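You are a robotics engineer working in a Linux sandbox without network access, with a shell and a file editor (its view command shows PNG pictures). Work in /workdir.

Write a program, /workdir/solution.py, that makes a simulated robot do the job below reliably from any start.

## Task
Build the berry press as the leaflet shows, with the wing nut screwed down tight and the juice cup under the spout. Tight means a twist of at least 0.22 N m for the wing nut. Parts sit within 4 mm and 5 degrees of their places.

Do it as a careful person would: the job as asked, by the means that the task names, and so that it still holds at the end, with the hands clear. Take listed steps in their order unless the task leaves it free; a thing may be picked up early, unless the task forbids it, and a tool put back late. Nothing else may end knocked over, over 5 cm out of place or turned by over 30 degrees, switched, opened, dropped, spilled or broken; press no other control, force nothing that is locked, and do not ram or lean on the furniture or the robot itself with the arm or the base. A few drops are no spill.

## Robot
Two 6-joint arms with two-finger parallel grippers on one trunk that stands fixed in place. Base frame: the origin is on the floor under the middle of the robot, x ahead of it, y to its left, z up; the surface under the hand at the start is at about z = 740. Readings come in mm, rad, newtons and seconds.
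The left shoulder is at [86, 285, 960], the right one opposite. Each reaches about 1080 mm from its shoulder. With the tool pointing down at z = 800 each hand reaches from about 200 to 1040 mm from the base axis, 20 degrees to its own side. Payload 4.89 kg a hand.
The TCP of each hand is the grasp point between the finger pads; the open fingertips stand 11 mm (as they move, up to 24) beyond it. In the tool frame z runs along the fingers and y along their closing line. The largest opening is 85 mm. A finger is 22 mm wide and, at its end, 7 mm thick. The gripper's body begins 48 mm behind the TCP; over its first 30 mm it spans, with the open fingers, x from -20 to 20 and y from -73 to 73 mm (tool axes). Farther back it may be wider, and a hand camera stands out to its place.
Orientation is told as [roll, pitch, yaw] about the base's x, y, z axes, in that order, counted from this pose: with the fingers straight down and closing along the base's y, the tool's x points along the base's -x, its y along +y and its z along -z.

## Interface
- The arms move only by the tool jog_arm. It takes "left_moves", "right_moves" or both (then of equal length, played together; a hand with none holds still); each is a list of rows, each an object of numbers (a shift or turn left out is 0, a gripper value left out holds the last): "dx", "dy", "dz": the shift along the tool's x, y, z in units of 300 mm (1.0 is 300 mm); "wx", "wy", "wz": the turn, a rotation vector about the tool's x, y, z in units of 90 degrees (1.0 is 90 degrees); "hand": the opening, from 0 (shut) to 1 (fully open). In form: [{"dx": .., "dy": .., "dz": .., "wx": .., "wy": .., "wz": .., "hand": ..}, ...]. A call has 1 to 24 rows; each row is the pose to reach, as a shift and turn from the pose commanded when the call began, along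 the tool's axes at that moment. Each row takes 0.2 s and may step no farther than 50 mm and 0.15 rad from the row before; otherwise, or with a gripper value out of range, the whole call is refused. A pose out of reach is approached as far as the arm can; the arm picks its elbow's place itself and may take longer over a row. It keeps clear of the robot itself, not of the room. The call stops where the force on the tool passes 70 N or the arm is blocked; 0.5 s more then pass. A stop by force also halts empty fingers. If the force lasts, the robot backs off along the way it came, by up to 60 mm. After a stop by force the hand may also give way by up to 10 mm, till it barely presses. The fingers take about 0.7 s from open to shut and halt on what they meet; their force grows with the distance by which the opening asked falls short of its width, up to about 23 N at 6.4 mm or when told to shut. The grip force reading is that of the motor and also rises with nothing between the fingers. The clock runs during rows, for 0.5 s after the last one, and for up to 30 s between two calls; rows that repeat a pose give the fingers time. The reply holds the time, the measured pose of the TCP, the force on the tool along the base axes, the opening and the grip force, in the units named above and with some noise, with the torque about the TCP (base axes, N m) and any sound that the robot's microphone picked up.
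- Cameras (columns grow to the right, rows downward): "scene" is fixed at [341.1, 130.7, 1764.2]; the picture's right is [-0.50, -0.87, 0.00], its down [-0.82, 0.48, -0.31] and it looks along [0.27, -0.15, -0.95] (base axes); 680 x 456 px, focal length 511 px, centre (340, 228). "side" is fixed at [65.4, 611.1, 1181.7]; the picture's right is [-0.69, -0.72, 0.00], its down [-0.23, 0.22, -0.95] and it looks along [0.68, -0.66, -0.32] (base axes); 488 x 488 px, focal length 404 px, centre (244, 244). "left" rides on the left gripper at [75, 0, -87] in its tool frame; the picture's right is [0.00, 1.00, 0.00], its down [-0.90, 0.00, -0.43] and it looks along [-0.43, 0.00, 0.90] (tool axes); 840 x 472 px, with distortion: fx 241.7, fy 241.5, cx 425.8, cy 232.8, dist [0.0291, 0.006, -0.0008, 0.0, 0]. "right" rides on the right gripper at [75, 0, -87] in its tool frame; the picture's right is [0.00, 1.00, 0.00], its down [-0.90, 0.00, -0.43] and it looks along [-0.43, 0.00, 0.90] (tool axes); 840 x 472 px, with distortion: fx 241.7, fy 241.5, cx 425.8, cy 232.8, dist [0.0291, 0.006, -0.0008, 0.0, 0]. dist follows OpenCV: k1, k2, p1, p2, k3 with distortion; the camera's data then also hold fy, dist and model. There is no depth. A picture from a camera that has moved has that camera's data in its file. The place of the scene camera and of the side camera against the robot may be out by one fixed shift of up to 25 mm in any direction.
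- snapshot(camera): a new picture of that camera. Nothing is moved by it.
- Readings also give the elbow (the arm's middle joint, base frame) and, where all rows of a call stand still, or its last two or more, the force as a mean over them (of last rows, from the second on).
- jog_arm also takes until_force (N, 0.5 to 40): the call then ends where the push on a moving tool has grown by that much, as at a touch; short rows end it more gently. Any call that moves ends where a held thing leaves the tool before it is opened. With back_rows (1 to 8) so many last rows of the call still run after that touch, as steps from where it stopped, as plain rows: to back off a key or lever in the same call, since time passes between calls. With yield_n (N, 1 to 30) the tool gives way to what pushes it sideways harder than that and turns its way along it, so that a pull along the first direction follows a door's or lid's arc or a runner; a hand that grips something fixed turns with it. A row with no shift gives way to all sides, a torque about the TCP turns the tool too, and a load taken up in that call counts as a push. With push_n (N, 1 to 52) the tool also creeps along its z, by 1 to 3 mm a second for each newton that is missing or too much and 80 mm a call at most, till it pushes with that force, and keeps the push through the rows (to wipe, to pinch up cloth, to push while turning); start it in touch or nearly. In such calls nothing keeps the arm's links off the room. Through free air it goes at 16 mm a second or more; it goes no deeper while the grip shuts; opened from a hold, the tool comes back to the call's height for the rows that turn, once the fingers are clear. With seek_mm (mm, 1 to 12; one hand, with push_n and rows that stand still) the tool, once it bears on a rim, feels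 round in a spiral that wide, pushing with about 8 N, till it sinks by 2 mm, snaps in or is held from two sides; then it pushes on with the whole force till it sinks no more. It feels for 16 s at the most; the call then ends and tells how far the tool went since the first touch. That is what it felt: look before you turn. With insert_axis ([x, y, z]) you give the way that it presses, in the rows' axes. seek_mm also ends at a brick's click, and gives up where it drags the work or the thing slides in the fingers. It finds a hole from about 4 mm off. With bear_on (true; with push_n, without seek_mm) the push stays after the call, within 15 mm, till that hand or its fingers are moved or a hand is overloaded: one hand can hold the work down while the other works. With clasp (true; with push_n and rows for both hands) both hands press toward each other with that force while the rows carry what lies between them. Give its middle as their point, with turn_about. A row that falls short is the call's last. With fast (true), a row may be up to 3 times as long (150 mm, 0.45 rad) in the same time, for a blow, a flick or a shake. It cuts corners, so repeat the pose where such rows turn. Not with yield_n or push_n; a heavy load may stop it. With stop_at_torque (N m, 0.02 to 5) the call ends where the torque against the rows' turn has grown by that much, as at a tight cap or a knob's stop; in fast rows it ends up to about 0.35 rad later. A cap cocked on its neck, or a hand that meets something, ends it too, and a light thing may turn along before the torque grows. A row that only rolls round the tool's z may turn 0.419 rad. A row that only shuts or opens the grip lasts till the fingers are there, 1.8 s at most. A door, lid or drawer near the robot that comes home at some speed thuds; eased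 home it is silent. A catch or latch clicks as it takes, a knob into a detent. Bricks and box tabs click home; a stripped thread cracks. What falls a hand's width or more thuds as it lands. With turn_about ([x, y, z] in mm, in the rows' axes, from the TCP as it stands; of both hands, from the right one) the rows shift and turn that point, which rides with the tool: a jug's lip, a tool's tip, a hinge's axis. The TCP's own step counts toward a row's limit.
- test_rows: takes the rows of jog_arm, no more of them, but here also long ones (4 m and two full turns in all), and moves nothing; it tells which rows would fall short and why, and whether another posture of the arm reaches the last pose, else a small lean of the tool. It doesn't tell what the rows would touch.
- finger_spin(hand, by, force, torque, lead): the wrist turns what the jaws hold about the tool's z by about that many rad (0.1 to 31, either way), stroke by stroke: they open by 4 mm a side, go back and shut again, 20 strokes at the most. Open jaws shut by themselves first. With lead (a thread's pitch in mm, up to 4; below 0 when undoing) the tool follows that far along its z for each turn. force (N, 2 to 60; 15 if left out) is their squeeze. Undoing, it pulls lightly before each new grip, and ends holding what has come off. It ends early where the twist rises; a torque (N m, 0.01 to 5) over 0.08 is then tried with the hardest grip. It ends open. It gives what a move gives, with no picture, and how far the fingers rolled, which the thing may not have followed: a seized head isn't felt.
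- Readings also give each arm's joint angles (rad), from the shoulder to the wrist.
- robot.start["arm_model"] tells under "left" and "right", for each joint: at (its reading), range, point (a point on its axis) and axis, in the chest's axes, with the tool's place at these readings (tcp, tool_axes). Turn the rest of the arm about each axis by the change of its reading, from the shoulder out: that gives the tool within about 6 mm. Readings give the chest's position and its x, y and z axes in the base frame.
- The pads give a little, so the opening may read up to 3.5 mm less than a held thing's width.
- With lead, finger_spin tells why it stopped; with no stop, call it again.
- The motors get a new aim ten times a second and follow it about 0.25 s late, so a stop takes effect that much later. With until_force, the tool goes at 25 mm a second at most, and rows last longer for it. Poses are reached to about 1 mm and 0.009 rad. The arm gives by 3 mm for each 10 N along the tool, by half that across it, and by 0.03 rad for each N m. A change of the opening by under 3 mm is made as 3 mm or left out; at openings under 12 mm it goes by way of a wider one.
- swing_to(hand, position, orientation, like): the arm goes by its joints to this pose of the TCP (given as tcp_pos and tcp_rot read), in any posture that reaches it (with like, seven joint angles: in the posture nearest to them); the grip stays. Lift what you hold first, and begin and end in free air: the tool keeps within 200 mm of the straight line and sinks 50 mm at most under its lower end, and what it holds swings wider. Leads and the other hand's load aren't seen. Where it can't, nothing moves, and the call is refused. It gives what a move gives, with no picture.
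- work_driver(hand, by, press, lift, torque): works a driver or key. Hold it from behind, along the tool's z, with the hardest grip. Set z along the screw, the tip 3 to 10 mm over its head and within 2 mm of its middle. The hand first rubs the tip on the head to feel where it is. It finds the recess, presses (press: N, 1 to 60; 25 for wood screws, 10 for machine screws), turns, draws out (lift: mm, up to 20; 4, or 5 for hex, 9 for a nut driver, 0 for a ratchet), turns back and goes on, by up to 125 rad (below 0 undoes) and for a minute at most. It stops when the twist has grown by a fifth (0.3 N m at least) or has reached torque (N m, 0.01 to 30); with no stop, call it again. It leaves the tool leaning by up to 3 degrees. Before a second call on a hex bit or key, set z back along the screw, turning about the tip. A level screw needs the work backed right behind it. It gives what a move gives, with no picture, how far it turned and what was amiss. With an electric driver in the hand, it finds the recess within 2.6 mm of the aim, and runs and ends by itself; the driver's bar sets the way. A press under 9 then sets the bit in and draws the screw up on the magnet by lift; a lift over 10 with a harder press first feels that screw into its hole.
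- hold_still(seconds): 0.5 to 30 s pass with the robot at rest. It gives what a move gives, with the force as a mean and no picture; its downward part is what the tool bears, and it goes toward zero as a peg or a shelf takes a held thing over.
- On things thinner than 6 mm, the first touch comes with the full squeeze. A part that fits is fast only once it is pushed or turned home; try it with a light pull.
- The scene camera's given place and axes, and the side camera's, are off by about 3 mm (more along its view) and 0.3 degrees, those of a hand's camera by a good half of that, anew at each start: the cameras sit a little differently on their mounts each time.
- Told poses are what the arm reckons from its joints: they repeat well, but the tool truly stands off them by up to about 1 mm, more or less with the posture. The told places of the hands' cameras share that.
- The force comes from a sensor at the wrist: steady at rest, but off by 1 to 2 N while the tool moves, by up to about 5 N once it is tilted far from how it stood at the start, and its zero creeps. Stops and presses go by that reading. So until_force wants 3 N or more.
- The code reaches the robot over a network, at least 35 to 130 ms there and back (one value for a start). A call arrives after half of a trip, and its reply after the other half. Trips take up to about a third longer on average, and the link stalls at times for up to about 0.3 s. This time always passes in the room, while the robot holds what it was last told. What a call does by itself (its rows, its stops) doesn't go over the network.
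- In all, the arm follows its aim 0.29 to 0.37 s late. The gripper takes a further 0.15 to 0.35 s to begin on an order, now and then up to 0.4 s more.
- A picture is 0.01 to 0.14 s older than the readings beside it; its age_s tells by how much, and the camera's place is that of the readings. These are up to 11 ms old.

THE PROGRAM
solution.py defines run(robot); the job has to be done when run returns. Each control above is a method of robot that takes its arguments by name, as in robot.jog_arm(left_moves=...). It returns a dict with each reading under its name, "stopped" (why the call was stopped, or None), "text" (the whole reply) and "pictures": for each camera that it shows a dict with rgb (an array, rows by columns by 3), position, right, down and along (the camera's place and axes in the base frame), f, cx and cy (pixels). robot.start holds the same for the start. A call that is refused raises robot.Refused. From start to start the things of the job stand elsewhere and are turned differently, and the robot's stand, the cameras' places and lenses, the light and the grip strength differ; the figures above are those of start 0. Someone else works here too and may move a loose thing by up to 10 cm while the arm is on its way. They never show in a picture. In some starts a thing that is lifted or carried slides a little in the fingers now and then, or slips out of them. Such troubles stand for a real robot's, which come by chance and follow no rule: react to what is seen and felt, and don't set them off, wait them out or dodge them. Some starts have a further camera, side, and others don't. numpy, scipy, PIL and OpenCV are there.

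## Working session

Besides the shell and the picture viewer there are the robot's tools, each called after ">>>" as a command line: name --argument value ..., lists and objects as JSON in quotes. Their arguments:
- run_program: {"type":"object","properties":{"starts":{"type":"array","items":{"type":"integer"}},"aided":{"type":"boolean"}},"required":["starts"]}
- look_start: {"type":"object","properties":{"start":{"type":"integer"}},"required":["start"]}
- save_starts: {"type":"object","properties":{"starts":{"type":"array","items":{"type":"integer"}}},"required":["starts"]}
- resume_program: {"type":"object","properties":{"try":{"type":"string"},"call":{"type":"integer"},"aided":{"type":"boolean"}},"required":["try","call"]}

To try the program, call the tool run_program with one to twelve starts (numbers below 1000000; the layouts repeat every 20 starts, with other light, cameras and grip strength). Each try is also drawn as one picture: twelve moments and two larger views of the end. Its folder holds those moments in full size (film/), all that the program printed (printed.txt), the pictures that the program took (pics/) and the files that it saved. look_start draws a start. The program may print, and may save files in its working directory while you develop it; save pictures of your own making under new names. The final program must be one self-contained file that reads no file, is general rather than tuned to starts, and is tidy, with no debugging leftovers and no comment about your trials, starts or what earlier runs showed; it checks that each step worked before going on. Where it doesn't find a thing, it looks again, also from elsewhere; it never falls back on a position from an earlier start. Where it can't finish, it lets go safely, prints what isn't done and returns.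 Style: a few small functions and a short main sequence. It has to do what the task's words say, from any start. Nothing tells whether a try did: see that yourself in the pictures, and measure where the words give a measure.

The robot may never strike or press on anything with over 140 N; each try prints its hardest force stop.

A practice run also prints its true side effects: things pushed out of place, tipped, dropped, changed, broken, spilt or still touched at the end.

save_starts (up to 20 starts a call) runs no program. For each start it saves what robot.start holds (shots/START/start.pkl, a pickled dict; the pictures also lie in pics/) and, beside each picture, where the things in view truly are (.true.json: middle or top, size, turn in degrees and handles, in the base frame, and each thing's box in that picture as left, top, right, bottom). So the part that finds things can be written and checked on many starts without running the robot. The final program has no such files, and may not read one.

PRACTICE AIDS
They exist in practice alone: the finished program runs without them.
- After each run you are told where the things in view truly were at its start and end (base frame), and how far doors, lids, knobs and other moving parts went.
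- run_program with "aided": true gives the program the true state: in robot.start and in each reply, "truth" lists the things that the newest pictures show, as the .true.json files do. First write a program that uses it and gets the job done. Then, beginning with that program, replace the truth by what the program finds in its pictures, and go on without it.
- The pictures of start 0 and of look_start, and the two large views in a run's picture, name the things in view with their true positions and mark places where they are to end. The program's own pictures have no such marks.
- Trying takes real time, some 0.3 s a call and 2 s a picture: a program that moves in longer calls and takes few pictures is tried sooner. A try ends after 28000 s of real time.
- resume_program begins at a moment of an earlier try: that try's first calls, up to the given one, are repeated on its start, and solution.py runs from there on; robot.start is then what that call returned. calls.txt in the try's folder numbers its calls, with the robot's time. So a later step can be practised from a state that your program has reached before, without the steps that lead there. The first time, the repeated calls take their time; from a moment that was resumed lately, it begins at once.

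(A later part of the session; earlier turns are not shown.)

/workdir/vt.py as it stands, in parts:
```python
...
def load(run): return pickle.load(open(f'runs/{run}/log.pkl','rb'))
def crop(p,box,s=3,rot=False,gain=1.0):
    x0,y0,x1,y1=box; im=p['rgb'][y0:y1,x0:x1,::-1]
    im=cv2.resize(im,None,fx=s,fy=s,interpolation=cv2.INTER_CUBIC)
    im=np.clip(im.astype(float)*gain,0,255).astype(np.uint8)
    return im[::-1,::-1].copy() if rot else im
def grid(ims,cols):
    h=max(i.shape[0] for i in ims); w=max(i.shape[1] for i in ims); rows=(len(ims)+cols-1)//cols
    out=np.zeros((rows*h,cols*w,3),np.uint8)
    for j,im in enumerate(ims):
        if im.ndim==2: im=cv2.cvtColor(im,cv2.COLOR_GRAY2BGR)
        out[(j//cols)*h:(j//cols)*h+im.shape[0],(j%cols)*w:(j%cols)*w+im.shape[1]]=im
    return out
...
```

View /workdir/v/a.png

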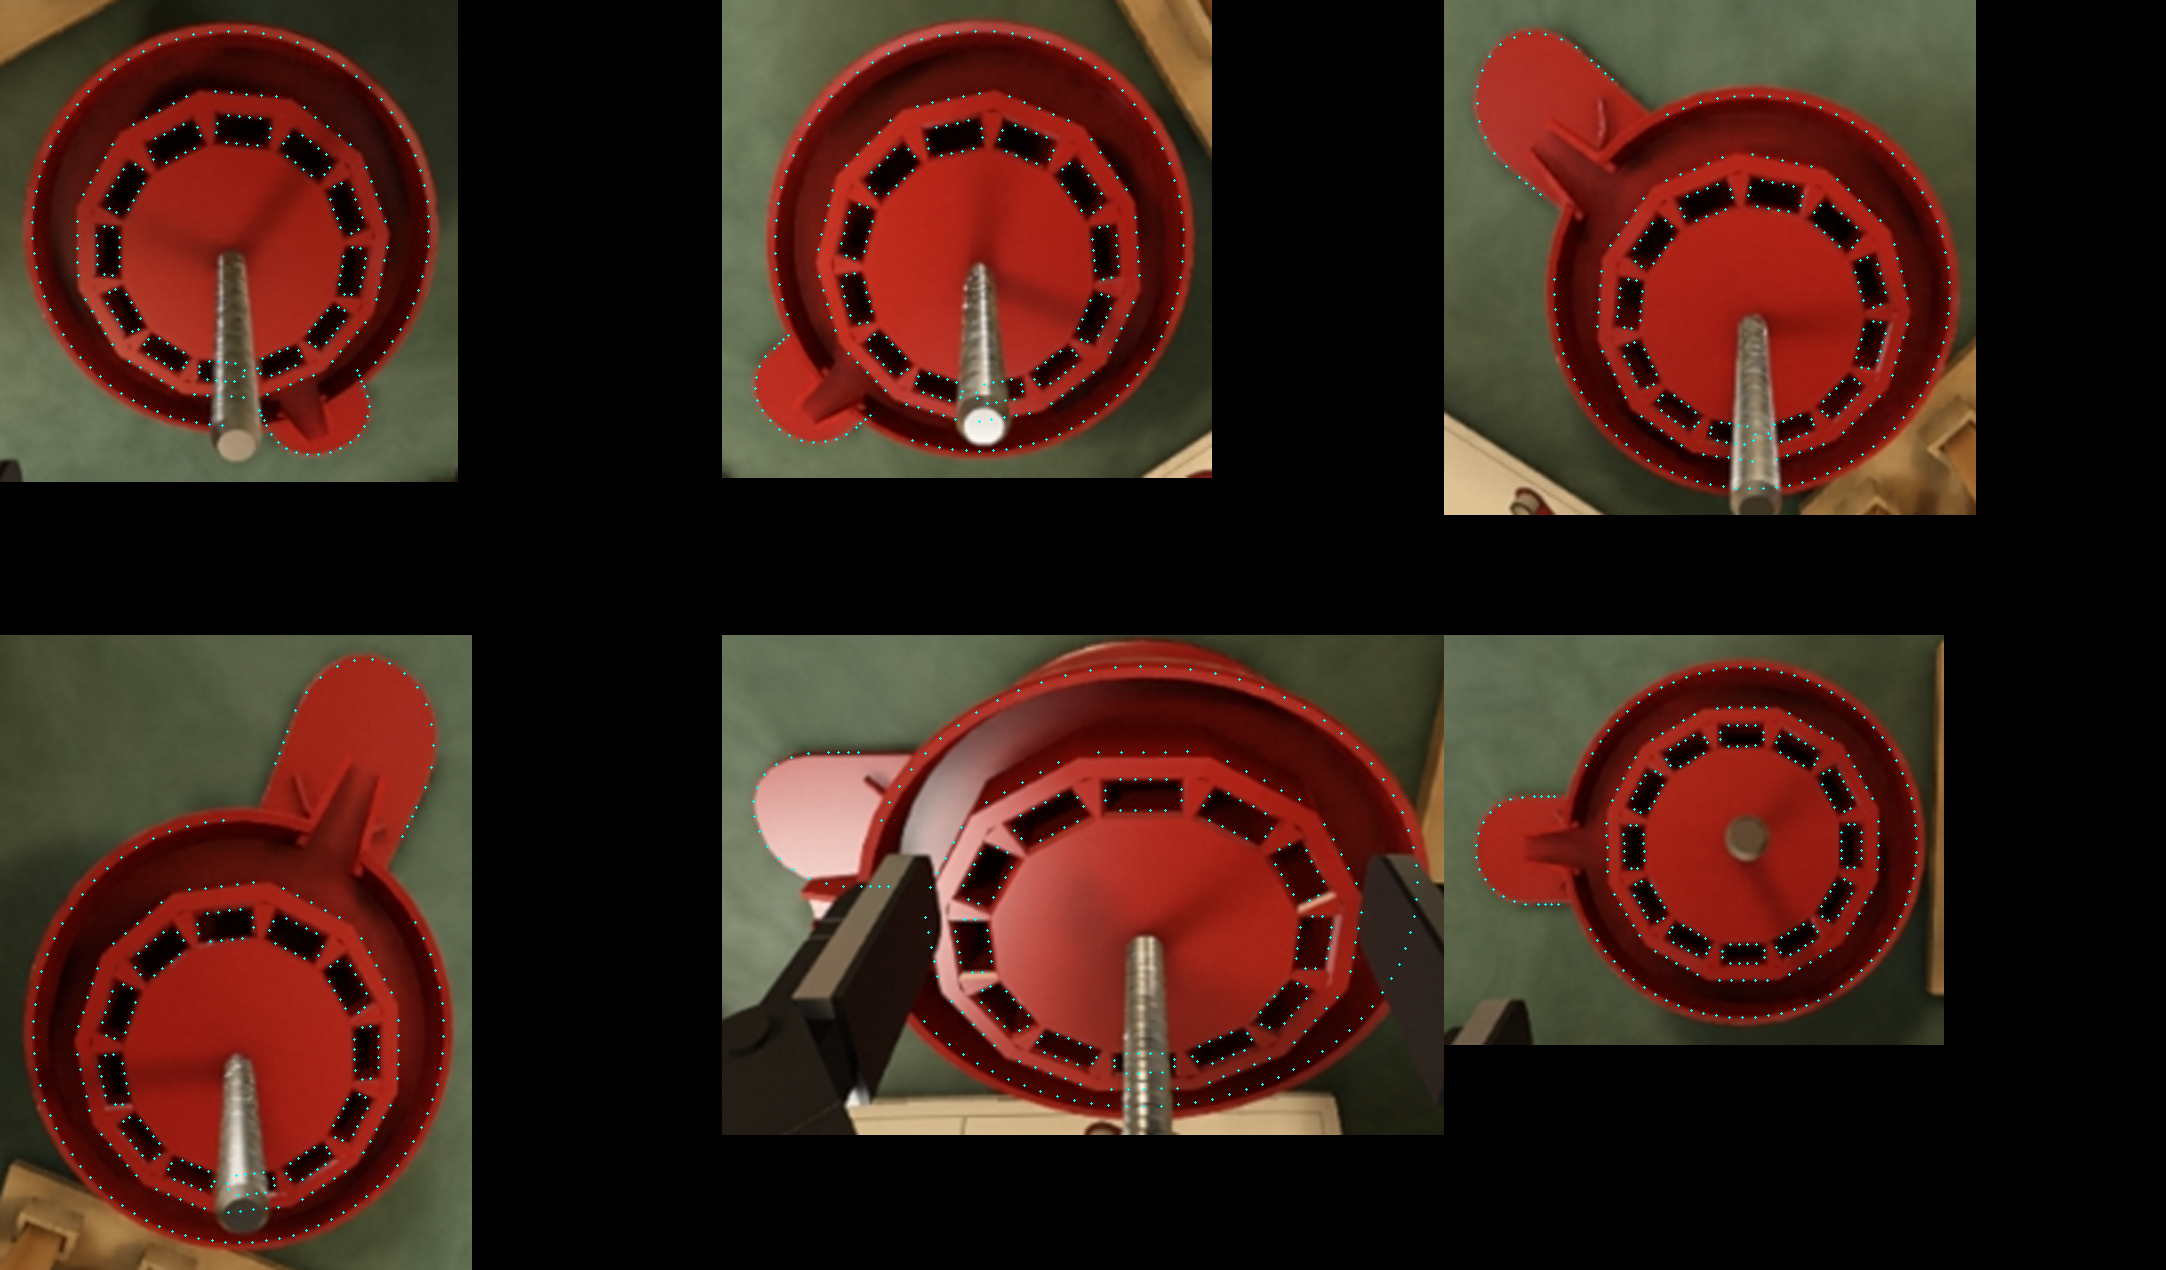

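```bash
cd /workdir && ls && cat lib2.py && cat vt.py && cat meas.py && cat truth.py
```

```text
body.py
left0.pkl
lib0.py
lib1.py
lib2.py
meas.py
pics
runs
shots
solution.py
start0
truth.py
v
vt.py
import numpy as np, cv2, pickle, time
from scipy.spatial.transform import Rotation as Rot
DOWN=np.diag([-1.,1.,-1.]); UP=np.array([0,0,1.])
def turn(v): return Rot.from_rotvec(v).as_matrix()
def ori(yaw,lean=(0,0)): return turn([lean[0],lean[1],0])@turn([0,0,yaw])@DOWN
def split(R):
    z=-R[:,2]; ax=np.cross(UP,z); s=np.linalg.norm(ax); lean=ax*(np.arctan2(s,z[2])/s if s>1e-9 else 0)
    M=turn(-lean)@R@DOWN; return np.r_[np.arctan2(M[1,0],M[0,0]),lean[:2]]
LOG={}; TRACE=[]
class Hand:
    def __init__(s,robot,name):
        s.robot=robot; s.name=name; s.side=1 if name=='left' else -1; s.base=np.array([60,420*s.side,960.]); s.take(robot.start)
    def take(s,r):
        n=s.name; s.r=r
        s.pos=np.array(r[n+'_tcp_pos'],float); s.R=Rot.from_euler('xyz',r[n+'_tcp_rot']).as_matrix()@DOWN; s.ang=split(s.R)
        s.force=np.array(r[n+'_wrist_force']); s.torque=np.array(r[n+'_ft_torque']); s.width=r[n+'_grip_width']; s.ff=r[n+'_finger_force']
        TRACE.append({k:v for k,v in r.items() if k!='pictures'}); return r
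    def stretch(s,p,R):
        w=p-242*R[:,2]-s.base; a=np.arctan2(w[1],w[0])+s.side*np.arcsin(134/np.hypot(*w[:2]))
        e=np.array([np.cos(a),np.sin(a),0]); n=np.cross(UP,e); a5=np.cross(R[:,2],n); q=w-100*a5/np.linalg.norm(a5)
        return np.hypot(q@e,q[2])
    def reach(s,p,R):
        d=p-s.base; ax=np.cross(d,UP); ax/=np.linalg.norm(ax)
        for a in np.arange(0,0.9,0.005):
            Q=turn(ax*a)@R
            if s.stretch(p,Q)<811: break
        return Q
    def jog(s,rows,**k): return s.take(s.robot.jog_arm(**{s.name+'_moves':rows},**k))
    def row(s,p,R,hand=None):
        d=s.R.T@(p-s.pos)/300; w=Rot.from_matrix(s.R.T@R).as_rotvec()/(np.pi/2)
        r=dict(zip(('dx','dy','dz','wx','wy','wz'),map(float,np.r_[d,w])))
        if hand is not None: r['hand']=hand/85
        return r
    def move(s,*pts,yaw=None,lean=(0,0),hand=None,step=45,rest=1,**k):
        P=np.array([s.pos,*pts],float); ang=np.r_[s.ang[0] if yaw is None else yaw,lean]; a0=s.ang
        L=np.r_[0,np.cumsum(np.linalg.norm(np.diff(P,axis=0),axis=1)+1e-6)]
        n=int(max(1,np.ceil(L[-1]/step),np.ceil(np.linalg.norm(ang-a0)/0.12)))
        while True:
            poses=[]
            for i in range(1,n+1):
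                p=np.array([np.interp(L[-1]*i/n,L,P[:,j]) for j in range(3)]); a=a0+(ang-a0)*i/n
                poses.append((p,s.reach(p,ori(a[0],a[1:]))))
            Rs=[s.R]+[q[1] for q in poses]
            if max(Rot.from_matrix(A.T@B).magnitude() for A,B in zip(Rs,Rs[1:]))<0.14 or n>60: break
            n+=2
        for i in range(0,n,22):
            rows=[s.row(p,R,hand) for p,R in poses[i:i+22]]
            r=s.jog(rows+rows[-1:]*rest,**k)
            if r['stopped']: s.say('STOPPED'); return r
        if 'until_force' not in k: assert np.linalg.norm(P[-1]-s.pos)<5,(P[-1],s.pos,r['text'])
        return r
    def grip(s,w,n=1): return s.jog([{'hand':w/85}]*n)
    def snap(s,name,cam=None):
        cam=cam or s.name; r=s.robot.snapshot(camera=cam)
        p=dict(r['pictures'][cam]); p['tcp']=(s.pos,s.R); p['width']=s.width; p['truth']=r.get('truth'); LOG[name]=p; s.r['truth']=r.get('truth'); return p
    def say(s,t=''): print(t,s.r['time'],s.pos,s.ang.round(3),'F',s.force,'T',s.torque,'w',s.width,s.ff,'|',' / '.join(l[:110] for l in s.r['text'].split('\n') if not l.startswith(('left','right','chest','time'))))
def run(robot):
    t0=time.time()
    try: main(robot)
    finally: pickle.dump(LOG,open('log.pkl','wb')); pickle.dump(TRACE,open('trace.pkl','wb')); print('real',round(time.time()-t0), time.strftime('%X'))
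def unit(a): return np.array([np.cos(a),np.sin(a)])
def things(h,name): return [t for t in h.r['truth'] if t['name']==name]
def press(h):
    b=things(h,'press base')[0]; a=np.radians(b['yaw']); return np.array(b['centre'][:2])-37.5*unit(a),a
def nearest(h,name,p): return min(things(h,name),key=lambda t:np.linalg.norm(np.array(t['centre'])-p))
def half(a): return (a+np.pi/2)%np.pi-np.pi/2
import pickle,cv2,numpy as np
def load(run): return pickle.load(open(f'runs/{run}/log.pkl','rb'))
def crop(p,box,s=3,rot=False,gain=1.0):
    x0,y0,x1,y1=box; im=p['rgb'][y0:y1,x0:x1,::-1]
    im=cv2.resize(im,None,fx=s,fy=s,interpolation=cv2.INTER_CUBIC)
    im=np.clip(im.astype(float)*gain,0,255).astype(np.uint8)
    return im[::-1,::-1].copy() if rot else im
def grid(ims,cols):
    h=max(i.shape[0] for i in ims); w=max(i.shape[1] for i in ims); rows=(len(ims)+cols-1)//cols
    out=np.zeros((rows*h,cols*w,3),np.uint8)
    for j,im in enumerate(ims):
        if im.ndim==2: im=cv2.cvtColor(im,cv2.COLOR_GRAY2BGR)
        out[(j//cols)*h:(j//cols)*h+im.shape[0],(j%cols)*w:(j%cols)*w+im.shape[1]]=im
    return out
from scipy.spatial.transform import Rotation as Rot
class Cam:
    def __init__(s,p,corr=None):
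        s.p=p; s.o=np.array(p['position'],float); A=np.array([p['right'],p['down'],p['along']],float).T
        u,_,vt=np.linalg.svd(A); s.A=u@vt
        if corr is not None:
            s.o=s.o+s.A@np.array(corr[:3]); s.A=s.A@Rot.from_rotvec(corr[3:6]).as_matrix()
        s.K=np.array([[p['f'],0,p['cx']],[0,p.get('fy',p['f']),p['cy']],[0,0,1.]]); s.d=np.array(p.get('dist',np.zeros(5)),float)
    def proj(s,P):
        q=(np.asarray(P,float)-s.o)@s.A; x=q[...,0]/q[...,2]; y=q[...,1]/q[...,2]; r=x*x+y*y
        k1,k2,p1,p2,k3=s.d; g=1+r*(k1+r*(k2+r*k3))
        return np.stack([s.K[0,0]*(x*g+2*p1*x*y+p2*(r+2*x*x))+s.K[0,2],s.K[1,1]*(y*g+p1*(r+2*y*y)+2*p2*x*y)+s.K[1,2]],-1)
    def ray(s,uv):
        n=cv2.undistortPoints(np.array(uv,float).reshape(-1,1,2),s.K,s.d).reshape(-1,2)
        d=np.c_[n,np.ones(len(n))]@s.A.T; return d/np.linalg.norm(d,axis=1)[:,None]
    def onz(s,uv,z):
        d=s.ray(uv); return s.o+d*((z-s.o[2])/d[:,2])[:,None]
    def ortho(s,c,z,half,res):
        g=np.arange(-half,half,res); X,Y=np.meshgrid(c[0]+g,c[1]+g,indexing='ij')
        uv=s.proj(np.stack([X,Y,np.full_like(X,z)],-1)).astype(np.float32)
        return cv2.remap(s.p['rgb'],uv[...,0],uv[...,1],cv2.INTER_CUBIC)
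def tri(cams,uvs):
    A=np.zeros((3,3)); b=np.zeros(3)
    for c,uv in zip(cams,uvs):
        d=c.ray([uv])[0]; M=np.eye(3)-np.outer(d,d); A+=M; b+=M@c.o
    return np.linalg.solve(A,b)
from vt import *
from scipy.ndimage import map_coordinates
def prep(p): return cv2.GaussianBlur(np.sqrt(p['rgb'].astype(np.float32)/255),(0,0),0.5)
def circle(r,z,n=48,a0=0,a1=2*np.pi):
    a=a0+(np.arange(n)+.5)*(a1-a0)/n; return np.c_[r*np.cos(a),r*np.sin(a),np.full(n,z)],np.c_[-np.sin(a),np.cos(a),0*a]
def line(a,b,n):
    a=np.array(a,float);b=np.array(b,float); t=(np.arange(n)+1)/(n+1); return a+(b-a)*t[:,None],np.tile((b-a)/np.linalg.norm(b-a),(n,1))
def cat(L): return np.vstack([l[0] for l in L]),np.vstack([l[1] for l in L])
def Rz(a): return Rot.from_rotvec([0,0,a]).as_matrix()
def edges(cam,img,P,T,reach):
    uv=cam.proj(P); t=cam.proj(P+T*.1)-uv; n=np.c_[-t[:,1],t[:,0]]; n/=np.linalg.norm(n,axis=1)[:,None]
    s=np.arange(-reach-.5,reach+.75,.25); G=(uv[:,None]+s[None,:,None]*n[:,None]).astype(np.float32)
    pr=cv2.remap(img,G[...,0],G[...,1],cv2.INTER_CUBIC); g=np.linalg.norm(pr[:,4:]-pr[:,:-4],axis=2); s=s[2:-2]
    k=(g*np.exp(-.5*(s/reach)**2)).argmax(1); ok=(k>0)&(k<len(s)-1); k=np.clip(k,1,len(s)-2); i=np.arange(len(k))
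    a,b,c=g[i,k-1],g[i,k],g[i,k+1]; d=s[k]+.25*np.clip(.5*(a-c)/(a-2*b+c-1e-9),-1,1)
    ok&=(b>.03)&(uv[:,1]>2)&(uv[:,1]<340)&(uv[:,0]>2)&(uv[:,0]<838)
    return uv+d[:,None]*n,n,ok
def solve(pics,model,x,free,reaches=(4,3,2,1.5,1.5,1.2),show=None,box=None):
    x=dict(x); imgs=[prep(p) for p in pics]
    def cam(p,x): return Cam(p,[x.get(k,0) for k in('mx','my','mz','rx','ry','rz')])
    for reach in reaches:
        obs=[edges(cam(p,x),im,*model(x,cam(p,x)),reach) for p,im in zip(pics,imgs)]
        def res(x): return np.concatenate([((cam(p,x).proj(model(x,cam(p,x0))[0])-o[0])*o[1]).sum(1)[o[2]] for p,o in zip(pics,obs)])
        x0=dict(x)
        for it in range(3):
            r=res(x); J=np.array([(res({**x,k:x.get(k,0)+1e-4})-r)/1e-4 for k in free]).T; w=1/(1+(r/(reach*.3))**2)
            H=J.T@(J*w[:,None])+1e-6*np.eye(len(free)); d=-np.linalg.solve(H,J.T@(w*r))
            for k,v in zip(free,d): x[k]=x.get(k,0)+v
    sd=np.sqrt(np.diag(np.linalg.inv(H)))*.4
    print(' '.join(f'{k}={x[k]:.4g}({s:.1g})' for k,s in zip(free,sd)),'| med',np.median(abs(r)).round(2),len(r))
    if show:
        ims=[]
        for p in pics:
            c=cam(p,x); uv=c.proj(model(x,c)[0]); lo=np.clip(uv.min(0)-12,0,None).astype(int); hi=(uv.max(0)+12).astype(int); s=box or 3
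            im=crop(p,(*lo,*hi),s)
            for q in (uv-lo+.5)*s-.5: cv2.circle(im,tuple(np.round(q).astype(int)),1,(255,255,0),-1)
            ims.append(im)
        cv2.imwrite(show,grid(ims,3))
    return x
def press(x,cam):
    L=[]; a=np.tan(np.pi/12)*x['ap']; r0,r1,h,z=x['r0'],x['r1'],x['h'],x['z']
    for k in range(12):
        P,T=cat([line([r0,-h,z],[r0,h,z],4),line([r1,-h,z],[r1,h,z],4),line([r0,h,z],[r1,h,z],2),line([r0,-h,z],[r1,-h,z],2),line([x['ap'],-a,z],[x['ap'],a,z],5)])
        R=Rz(k*np.pi/6); L.append((P@R.T,T@R.T))
    L.append(circle(x['rim'],x['zrim'],70,.45,2*np.pi-.45))
    w=x['tw']; e=x['te']; zt=x['zt']
    L+= [line([115,w,zt],[e-w,w,zt],4),line([115,-w,zt],[e-w,-w,zt],4)]
    P,T=circle(w,zt,14,-np.pi/2,np.pi/2); L.append((P+[e-w,0,0],T))
    P,T=cat(L); R=Rz(x['yaw']); return P@R.T+[x['x'],x['y'],0],T@R.T
if __name__=='__main__':
    log=load('005_start0'); l2=load('002_start0')
    pics=[log[k] for k in('L0','L1','L2','L3','Llow0')]+[l2['base2']]
    x=dict(x=728.3,y=125.5,yaw=np.radians(-89),ap=67,r0=49.5,r1=61.5,h=12,z=824,rim=95,zrim=816,tw=32,te=170,zt=744)
    x=solve(pics,press,x,['x','y','yaw','mx','my','rx','ry','rz'])
    x=solve(pics,press,x,['x','y','yaw','mx','my','mz','rx','ry','rz','ap','r0','r1','h','rim','zrim','tw','te','zt'],show='v/a.png',box=2.5)
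    pickle.dump(x,open('left0.pkl','wb'))
import json,glob,numpy as np
def truth(i):
    seen={}
    for f in glob.glob(f'shots/{i}/pics/*.true.json'):
        for t in json.load(open(f))['things']: seen[(t['name'],tuple(t['centre']))]=t
    T=list(seen.values()); b=[t for t in T if t['name']=='press base'][0]; a=np.radians(b['yaw'])
    rod=np.array(b['centre'][:2])-37.5*np.array([np.cos(a),np.sin(a)])
    return dict(rod=rod,yaw=a,staves=[t for t in T if t['name']=='stave'],**{t['name'].split()[0]:t for t in T if t['name'] not in('stave','press base')})
if __name__=='__main__':
    Lb=np.array([60,420]); Rb=np.array([60,-420]); n=np.linalg.norm
    for i in range(20):
        t=truth(i); st=np.array([s['centre'][:2] for s in t['staves']])
        print(i,t['rod'].round(),'rod L %d R %d'%(n(t['rod']-Lb),n(t['rod']-Rb)),'staves L max %d'%n(st-Lb,axis=1).max(),*['%s L %d R %d |'%(k,n(np.array(t[k]['centre'][:2])-Lb),n(np.array(t[k]['centre'][:2])-Rb)) for k in('hoop','pressing','spacer')], 'rack gap',round(st[:,1].min()-t['rod'][1]))
```

```bash
cd /workdir && cat body.py && ls runs && ls shots/0 shots/0/* && cat shots/0/pics/*scene.true.json | head -c 3000
```

```text
OUT=[]
def note(*a): OUT.append(' '.join(map(str,a))); open('notes.txt','w').write('\n'.join(OUT)+'\n')
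def rel(h,t): return (h.R.T@(t['centre']-h.pos)).round(1)
def carry(h,name,idx,pts,**k):
    t0=h.r['time']; p0=h.pos; a=rel(h,things(h,name)[idx]); h.move(*pts,**k); t=things(h,name)[idx]
    if h.width<3:
        h.jog([{}]*8); t2=things(h,name)[idx]
        note('LOST',name,idx,'start',t0,p0,'now',h.r['time'],h.pos,'path',np.round(pts).tolist(),t['centre'],t['tilt'],'->',t2['centre'],t2['yaw'],t2['tilt']); h.snap(f'lost_{name}{idx}'); return False
    b=rel(h,t)
    if np.linalg.norm(a-b)>1.8 or t['tilt']>2: note('SLID',name,idx,t0,a,b,t['tilt'])
    return True
def main(robot):
    import builtins; builtins.print=lambda *a,**k:None
    L=Hand(robot,'left'); R=Hand(robot,'right')
    c,a=press(L)
    R.move([c[0]-60,c[1]-420,1020],yaw=0); R.snap('survey1')
    R.move([c[0]+60,c[1]-420,960],yaw=0); R.snap('survey2'); R.snap('scene','scene')
    if len([t for t in R.r['truth']])<15: note('few',len(R.r['truth']))
    for name,off,z,w in [('pressing board',0,792,70),('hoop',-61,782,40),('spacer block',0,None,70)]*2:
        if not things(R,name): continue
        t=things(R,name)[0]; p=np.array(t['centre'])
        if t['tilt']>2: continue
        z=z or p[2]+20; q=p[:2]+[0,off]
        R.move(np.r_[q,900],yaw=0,hand=w); t2=things(R,name)[0]
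        R.move(np.r_[q,830]); t3=things(R,name)[0]
        R.move(np.r_[q,z],step=5,until_force=5); t4=things(R,name)[0]
        if t4['centre']!=t['centre']: note('MOVED',name,R.r['time'],t['centre'],t2['centre'],t3['centre'],t4['centre'],t4['tilt']); R.move(np.r_[q,900]); continue
        R.grip(0); s=[c[0]-140,c[1]-170]
        if carry(R,name,0,[np.r_[q,1000],np.r_[s,1000]]) and carry(R,name,0,[np.r_[q,1000],np.r_[q,z+15]]):
            R.move(np.r_[q,z-3],step=5,until_force=5)
        R.grip(w); R.move(np.r_[R.pos[:2],max(900,R.pos[2])])
    R.move([c[0]-100,c[1]-550,1020],yaw=0)
    L.move([c[0]-20,c[1]+220,1020],yaw=0,hand=28); L.snap('rack'); L.snap('scene2','scene')
    S=things(L,'stave'); order=sorted(range(len(S)),key=lambda i:(i%4*-1,i))
    for i,j in enumerate(order):
        t=things(L,'stave')[j]; p=np.array(t['centre'][:2]); yaw=half(np.radians(t['yaw']+90))
        L.move(np.r_[L.pos[:2],1000],np.r_[p,1000],np.r_[p,900],yaw=yaw,hand=28)
        t2=things(L,'stave')[j]
        if np.linalg.norm(np.subtract(t2['centre'],t['centre']))>2: note('MOVED',t,t2); continue
        L.move(np.r_[t2['centre'][:2],868]); L.grip(0)
        c2,a=press(L)
        if np.linalg.norm(c2-c)>2: note('PRESS MOVED',c,c2)
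        c=c2; b=a+np.radians(30)*[0,1,-1,2,-2,3,-3,4,-4,5,-5,6][i]; q=c+55.5*unit(b)
        via=c+70*unit(a+np.pi/2*np.sign(np.sin(b-a)+1e-3)) if np.cos(b-a)>0.1 else q
        if not carry(L,'stave',j,[np.r_[L.pos[:2],920]],yaw=yaw): L.grip(28); continue
        if not carry(L,'stave',j,[np.r_[L.pos[:2],1040],np.r_[via,1040],np.r_[q,1040]],yaw=half(b+np.pi/2)): L.grip(28); continue
        if not carry(L,'stave',j,[np.r_[q,955]]): L.grip(28); continue
        L.move(np.r_[q,933],step=5,until_force=12); L.grip(18)
    L.move(np.r_[L.pos[:2],1010],np.r_[c,1010],yaw=0,hand=85); L.snap('done')
002_start0
003_start0
004_start0
005_start0
006_start0
007_start1
007_start2
007_start3
007_start4
008_start10
008_start11
008_start13
008_start14
008_start15
008_start16
008_start21
008_start5
008_start6
008_start7
008_start8
008_start9
shots/0/start.pkl

shots/0:
pics
start.pkl

shots/0/pics:
000_left.json
000_left.png
000_left.true.json
000_right.json
000_right.png
000_right.true.json
000_scene.json
000_scene.png
000_scene.true.json
000_side.json
000_side.png
000_side.true.json
{"time_s": 0.0, "things": [{"name": "press base", "centre": [729.0, 88.0, 858.0], "size": [265.0, 190.0, 236.0], "yaw": -89.0, "tilt": 0, "foot_top_z": [740.0, 976.0], "box": [192, 178, 320, 272]}, {"name": "stave", "centre": [637.0, 408.0, 807.0], "size": [10.0, 22.0, 110.0], "yaw": -90.0, "tilt": 0, "foot_top_z": [752.0, 862.0], "box": [110, 330, 138, 345]}, {"name": "stave", "centre": [637.0, 362.0, 807.0], "size": [10.0, 22.0, 110.0], "yaw": -90.0, "tilt": 0, "foot_top_z": [752.0, 862.0], "box": [134, 314, 160, 333]}, {"name": "stave", "centre": [637.0, 317.0, 807.0], "size": [10.0, 22.0, 110.0], "yaw": -90.0, "tilt": 0, "foot_top_z": [752.0, 862.0], "box": [157, 302, 182, 321]}, {"name": "stave", "centre":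 [637.0, 272.0, 807.0], "size": [10.0, 22.0, 110.0], "yaw": -90.0, "tilt": 0, "foot_top_z": [752.0, 862.0], "box": [180, 289, 203, 310]}, {"name": "stave", "centre": [712.0, 408.0, 807.0], "size": [10.0, 22.0, 110.0], "yaw": -90.0, "tilt": 0, "foot_top_z": [752.0, 862.0], "box": [94, 290, 123, 309]}, {"name": "stave", "centre": [712.0, 362.0, 807.0], "size": [10.0, 22.0, 110.0], "yaw": -90.0, "tilt": 0, "foot_top_z": [752.0, 862.0], "box": [118, 278, 145, 299]}, {"name": "stave", "centre": [712.0, 317.0, 807.0], "size": [10.0, 22.0, 110.0], "yaw": -90.0, "tilt": 0, "foot_top_z": [752.0, 862.0], "box": [141, 266, 166, 288]}, {"name": "stave", "centre": [712.0, 272.0, 807.0], "size": [10.0, 22.0, 110.0], "yaw": -90.0, "tilt": 0, "foot_top_z": [752.0, 862.0], "box": [164, 254, 187, 277]}, {"name": "stave", "centre": [787.0, 408.0, 807.0], "size": [10.0, 22.0, 110.0], "yaw": -90.0, "tilt": 0, "foot_top_z": [752.0, 862.0], "box": [79, 255, 109, 278]}, {"name": "stave", "centre": [787.0, 362.0, 807.0], "size": [10.0, 22.0, 110.0], "yaw": -90.0, "tilt": 0, "foot_top_z": [752.0, 862.0], "box": [102, 244, 130, 267]}, {"name": "stave", "centre": [787.0, 317.0, 807.0], "size": [10.0, 22.0, 110.0], "yaw": -90.0, "tilt": 0, "foot_top_z": [752.0, 862.0], "box": [125, 232, 151, 256]}, {"name": "stave", "centre": [787.0, 272.0, 807.0], "size": [10.0, 22.0, 110.0], "yaw": -90.0, "tilt": 0, "foot_top_z": [752.0, 862.0], "box": [147, 221, 171, 245]}, {"name": "hoop", "centre": [784.0, -180.0, 761.0], "size": [135.0, 135.0, 19.0], "yaw": -90.0, "tilt": 0, "foot_top_z": [752.0, 771.0], "box": [328, 115, 390, 174]}, {"name": "pressing board", "centre": [647.0, -162.0, 769.0], "size": [98.0, 98.0, 34.0], "yaw": -90.0, "tilt": 0, "foot_top_z": [752.0, 786.0], "box": [361, 176, 408, 222]}, {"name":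 "spacer block", "centre": [599.0, -284.0, 766.0], "size": [48.0, 46.0, 28.0], "yaw": -165.0, "tilt": 0, "foot_top_z": [752.0, 780.0], "box": [433, 176, 459, 202]}]}
```

View /workdir/start0/pics/000_scene.png

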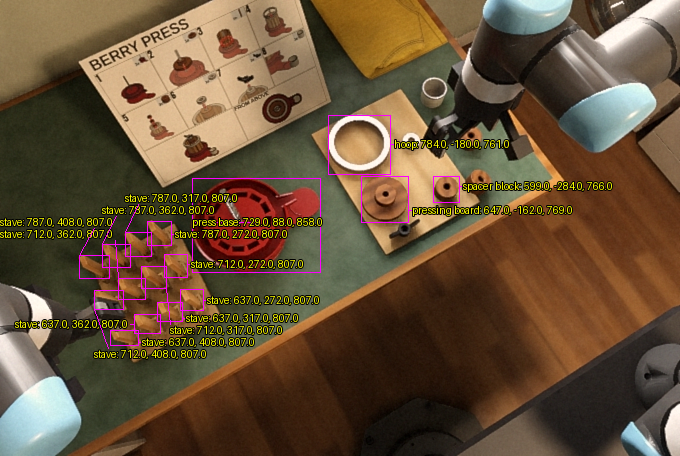

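```bash
cd /workdir && cat > /tmp/a.py <<'E'
import sys; sys.path.insert(0,'/workdir')
from vt import *
l=load('002_start0')
for k,p in l.items(): print(k,np.round(p['position']),np.round(p['along'],2))
l=load('004_start0')
for k,p in l.items(): print(k,np.round(p['position']),np.round(p['along'],2))
l=load('002_start0')
cv2.imwrite('v/a.png',l['leaf2']['rgb'][::-1,::-1,::-1])
E
python3 /tmp/a.py
```

```text
leaf1 [ 688.  180. 1091.] [ 0.86 -0.   -0.51]
leaf2 [ 778.  201. 1040.] [ 0.87  0.   -0.5 ]
leaf3 [ 778.   60. 1040.] [ 0.86  0.   -0.5 ]
base1 [ 624.  121. 1147.] [ 0.43 -0.   -0.9 ]
base2 [ 734.  125. 1135.] [ 0.08 -0.01 -1.  ]
base3 [ 544.  125. 1107.] [ 0.43  0.   -0.9 ]
base4 [522. 125. 942.] [ 0.68  0.   -0.74]
rack1 [ 624.  340. 1107.] [ 0.43 -0.01 -0.9 ]
rack2 [ 624.  340. 1008.] [ 0.43  0.01 -0.9 ]
tray1 [ 586. -261. 1038.] [ 0.43  0.   -0.9 ]
tray2 [ 495. -171.  917.] [ 0.43  0.   -0.9 ]
tray3 [ 675. -180.  918.] [ 0.43  0.   -0.9 ]
tray4 [ 676. -341.  938.] [ 0.43  0.   -0.9 ]
tray5 [ 525. -320.  917.] [ 0.43 -0.01 -0.9 ]
spout1 [ 701. -195.  938.] [-0.    0.43 -0.9 ]
spout2 [509. -41. 830.] [ 0.87  0.   -0.5 ]
L0 [ 672.  126. 1099.] [ 0.43  0.   -0.9 ]
L1 [ 708.  177. 1100.] [ 0.16 -0.4  -0.9 ]
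L2 [ 768.  163. 1100.] [-0.32 -0.29 -0.9 ]
L3 [ 794.  110. 1100.] [-0.42  0.07 -0.9 ]
L4 [ 793.  108. 1100.] [-0.42  0.07 -0.9 ]
Llow0 [ 793.  106. 1099.] [-0.42  0.07 -0.9 ]
Llow1 [ 792.  103. 1099.] [-0.42  0.08 -0.9 ]
Lshut [ 791.   99. 1098.] [-0.42  0.1  -0.9 ]
R0 [ 642.    8. 1115.] [ 0.44  0.05 -0.9 ]
R1 [ 643.   75. 1113.] [ 0.44 -0.12 -0.89]
R2 [ 706.  184. 1113.] [ 0.01 -0.44 -0.9 ]
R3 [ 681.  186. 1111.] [ 0.18 -0.42 -0.89]
R4 [ 689.  189. 1111.] [ 0.13 -0.43 -0.89]
Rspout [ 728. -105.  938.] [ 0.    0.43 -0.9 ]
nut0 [ 508. -163.  918.] [ 0.43 -0.   -0.9 ]
nut1 [ 572. -253.  917.] [-0.    0.43 -0.9 ]
board0 [ 583. -163.  918.] [ 0.43  0.   -0.9 ]
board1 [ 648. -253.  918.] [ 0.    0.43 -0.9 ]
hoop0 [ 720. -180.  918.] [ 0.43 -0.   -0.9 ]
hoop1 [ 784. -271.  918.] [ 0.    0.43 -0.9 ]
washer0 [ 673. -279.  917.] [ 0.43  0.   -0.9 ]
washer1 [ 739. -368.  918.] [ 0.    0.43 -0.91]
cup0 [ 747. -379.  917.] [ 0.43  0.01 -0.9 ]
cup1 [ 811. -469.  917.] [ 0.    0.43 -0.9 ]
spacer0 [ 534. -286.  917.] [ 0.43  0.   -0.9 ]
spacer1 [ 598. -375.  918.] [ 0.    0.43 -0.9 ]
```

View /workdir/v/a.png

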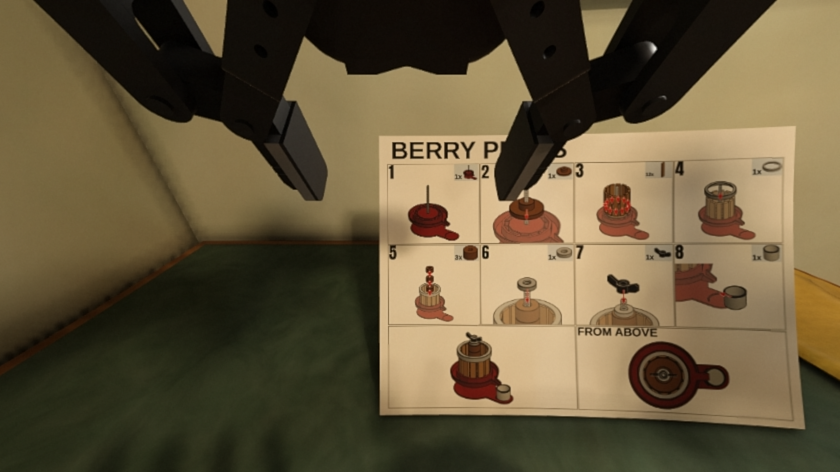

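```bash
cd /workdir && cat > /tmp/a.py <<'E'
import sys; sys.path.insert(0,'/workdir')
from vt import *
l=load('004_start0')
ims=[]
for k in ['nut0','nut1','washer0','washer1','cup0','cup1','spacer0','spacer1']:
    ims.append(crop(l[k],(376,140,476,260),3,True))
cv2.imwrite('v/a.png',grid(ims,4))
ims=[]
for k in ['board0','board1','hoop0','hoop1']:
    ims.append(crop(l[k],(310,90,540,310),2,True))
cv2.imwrite('v/b.png',grid(ims,2))
E
python3 /tmp/a.py
```

```text
(no output)
```

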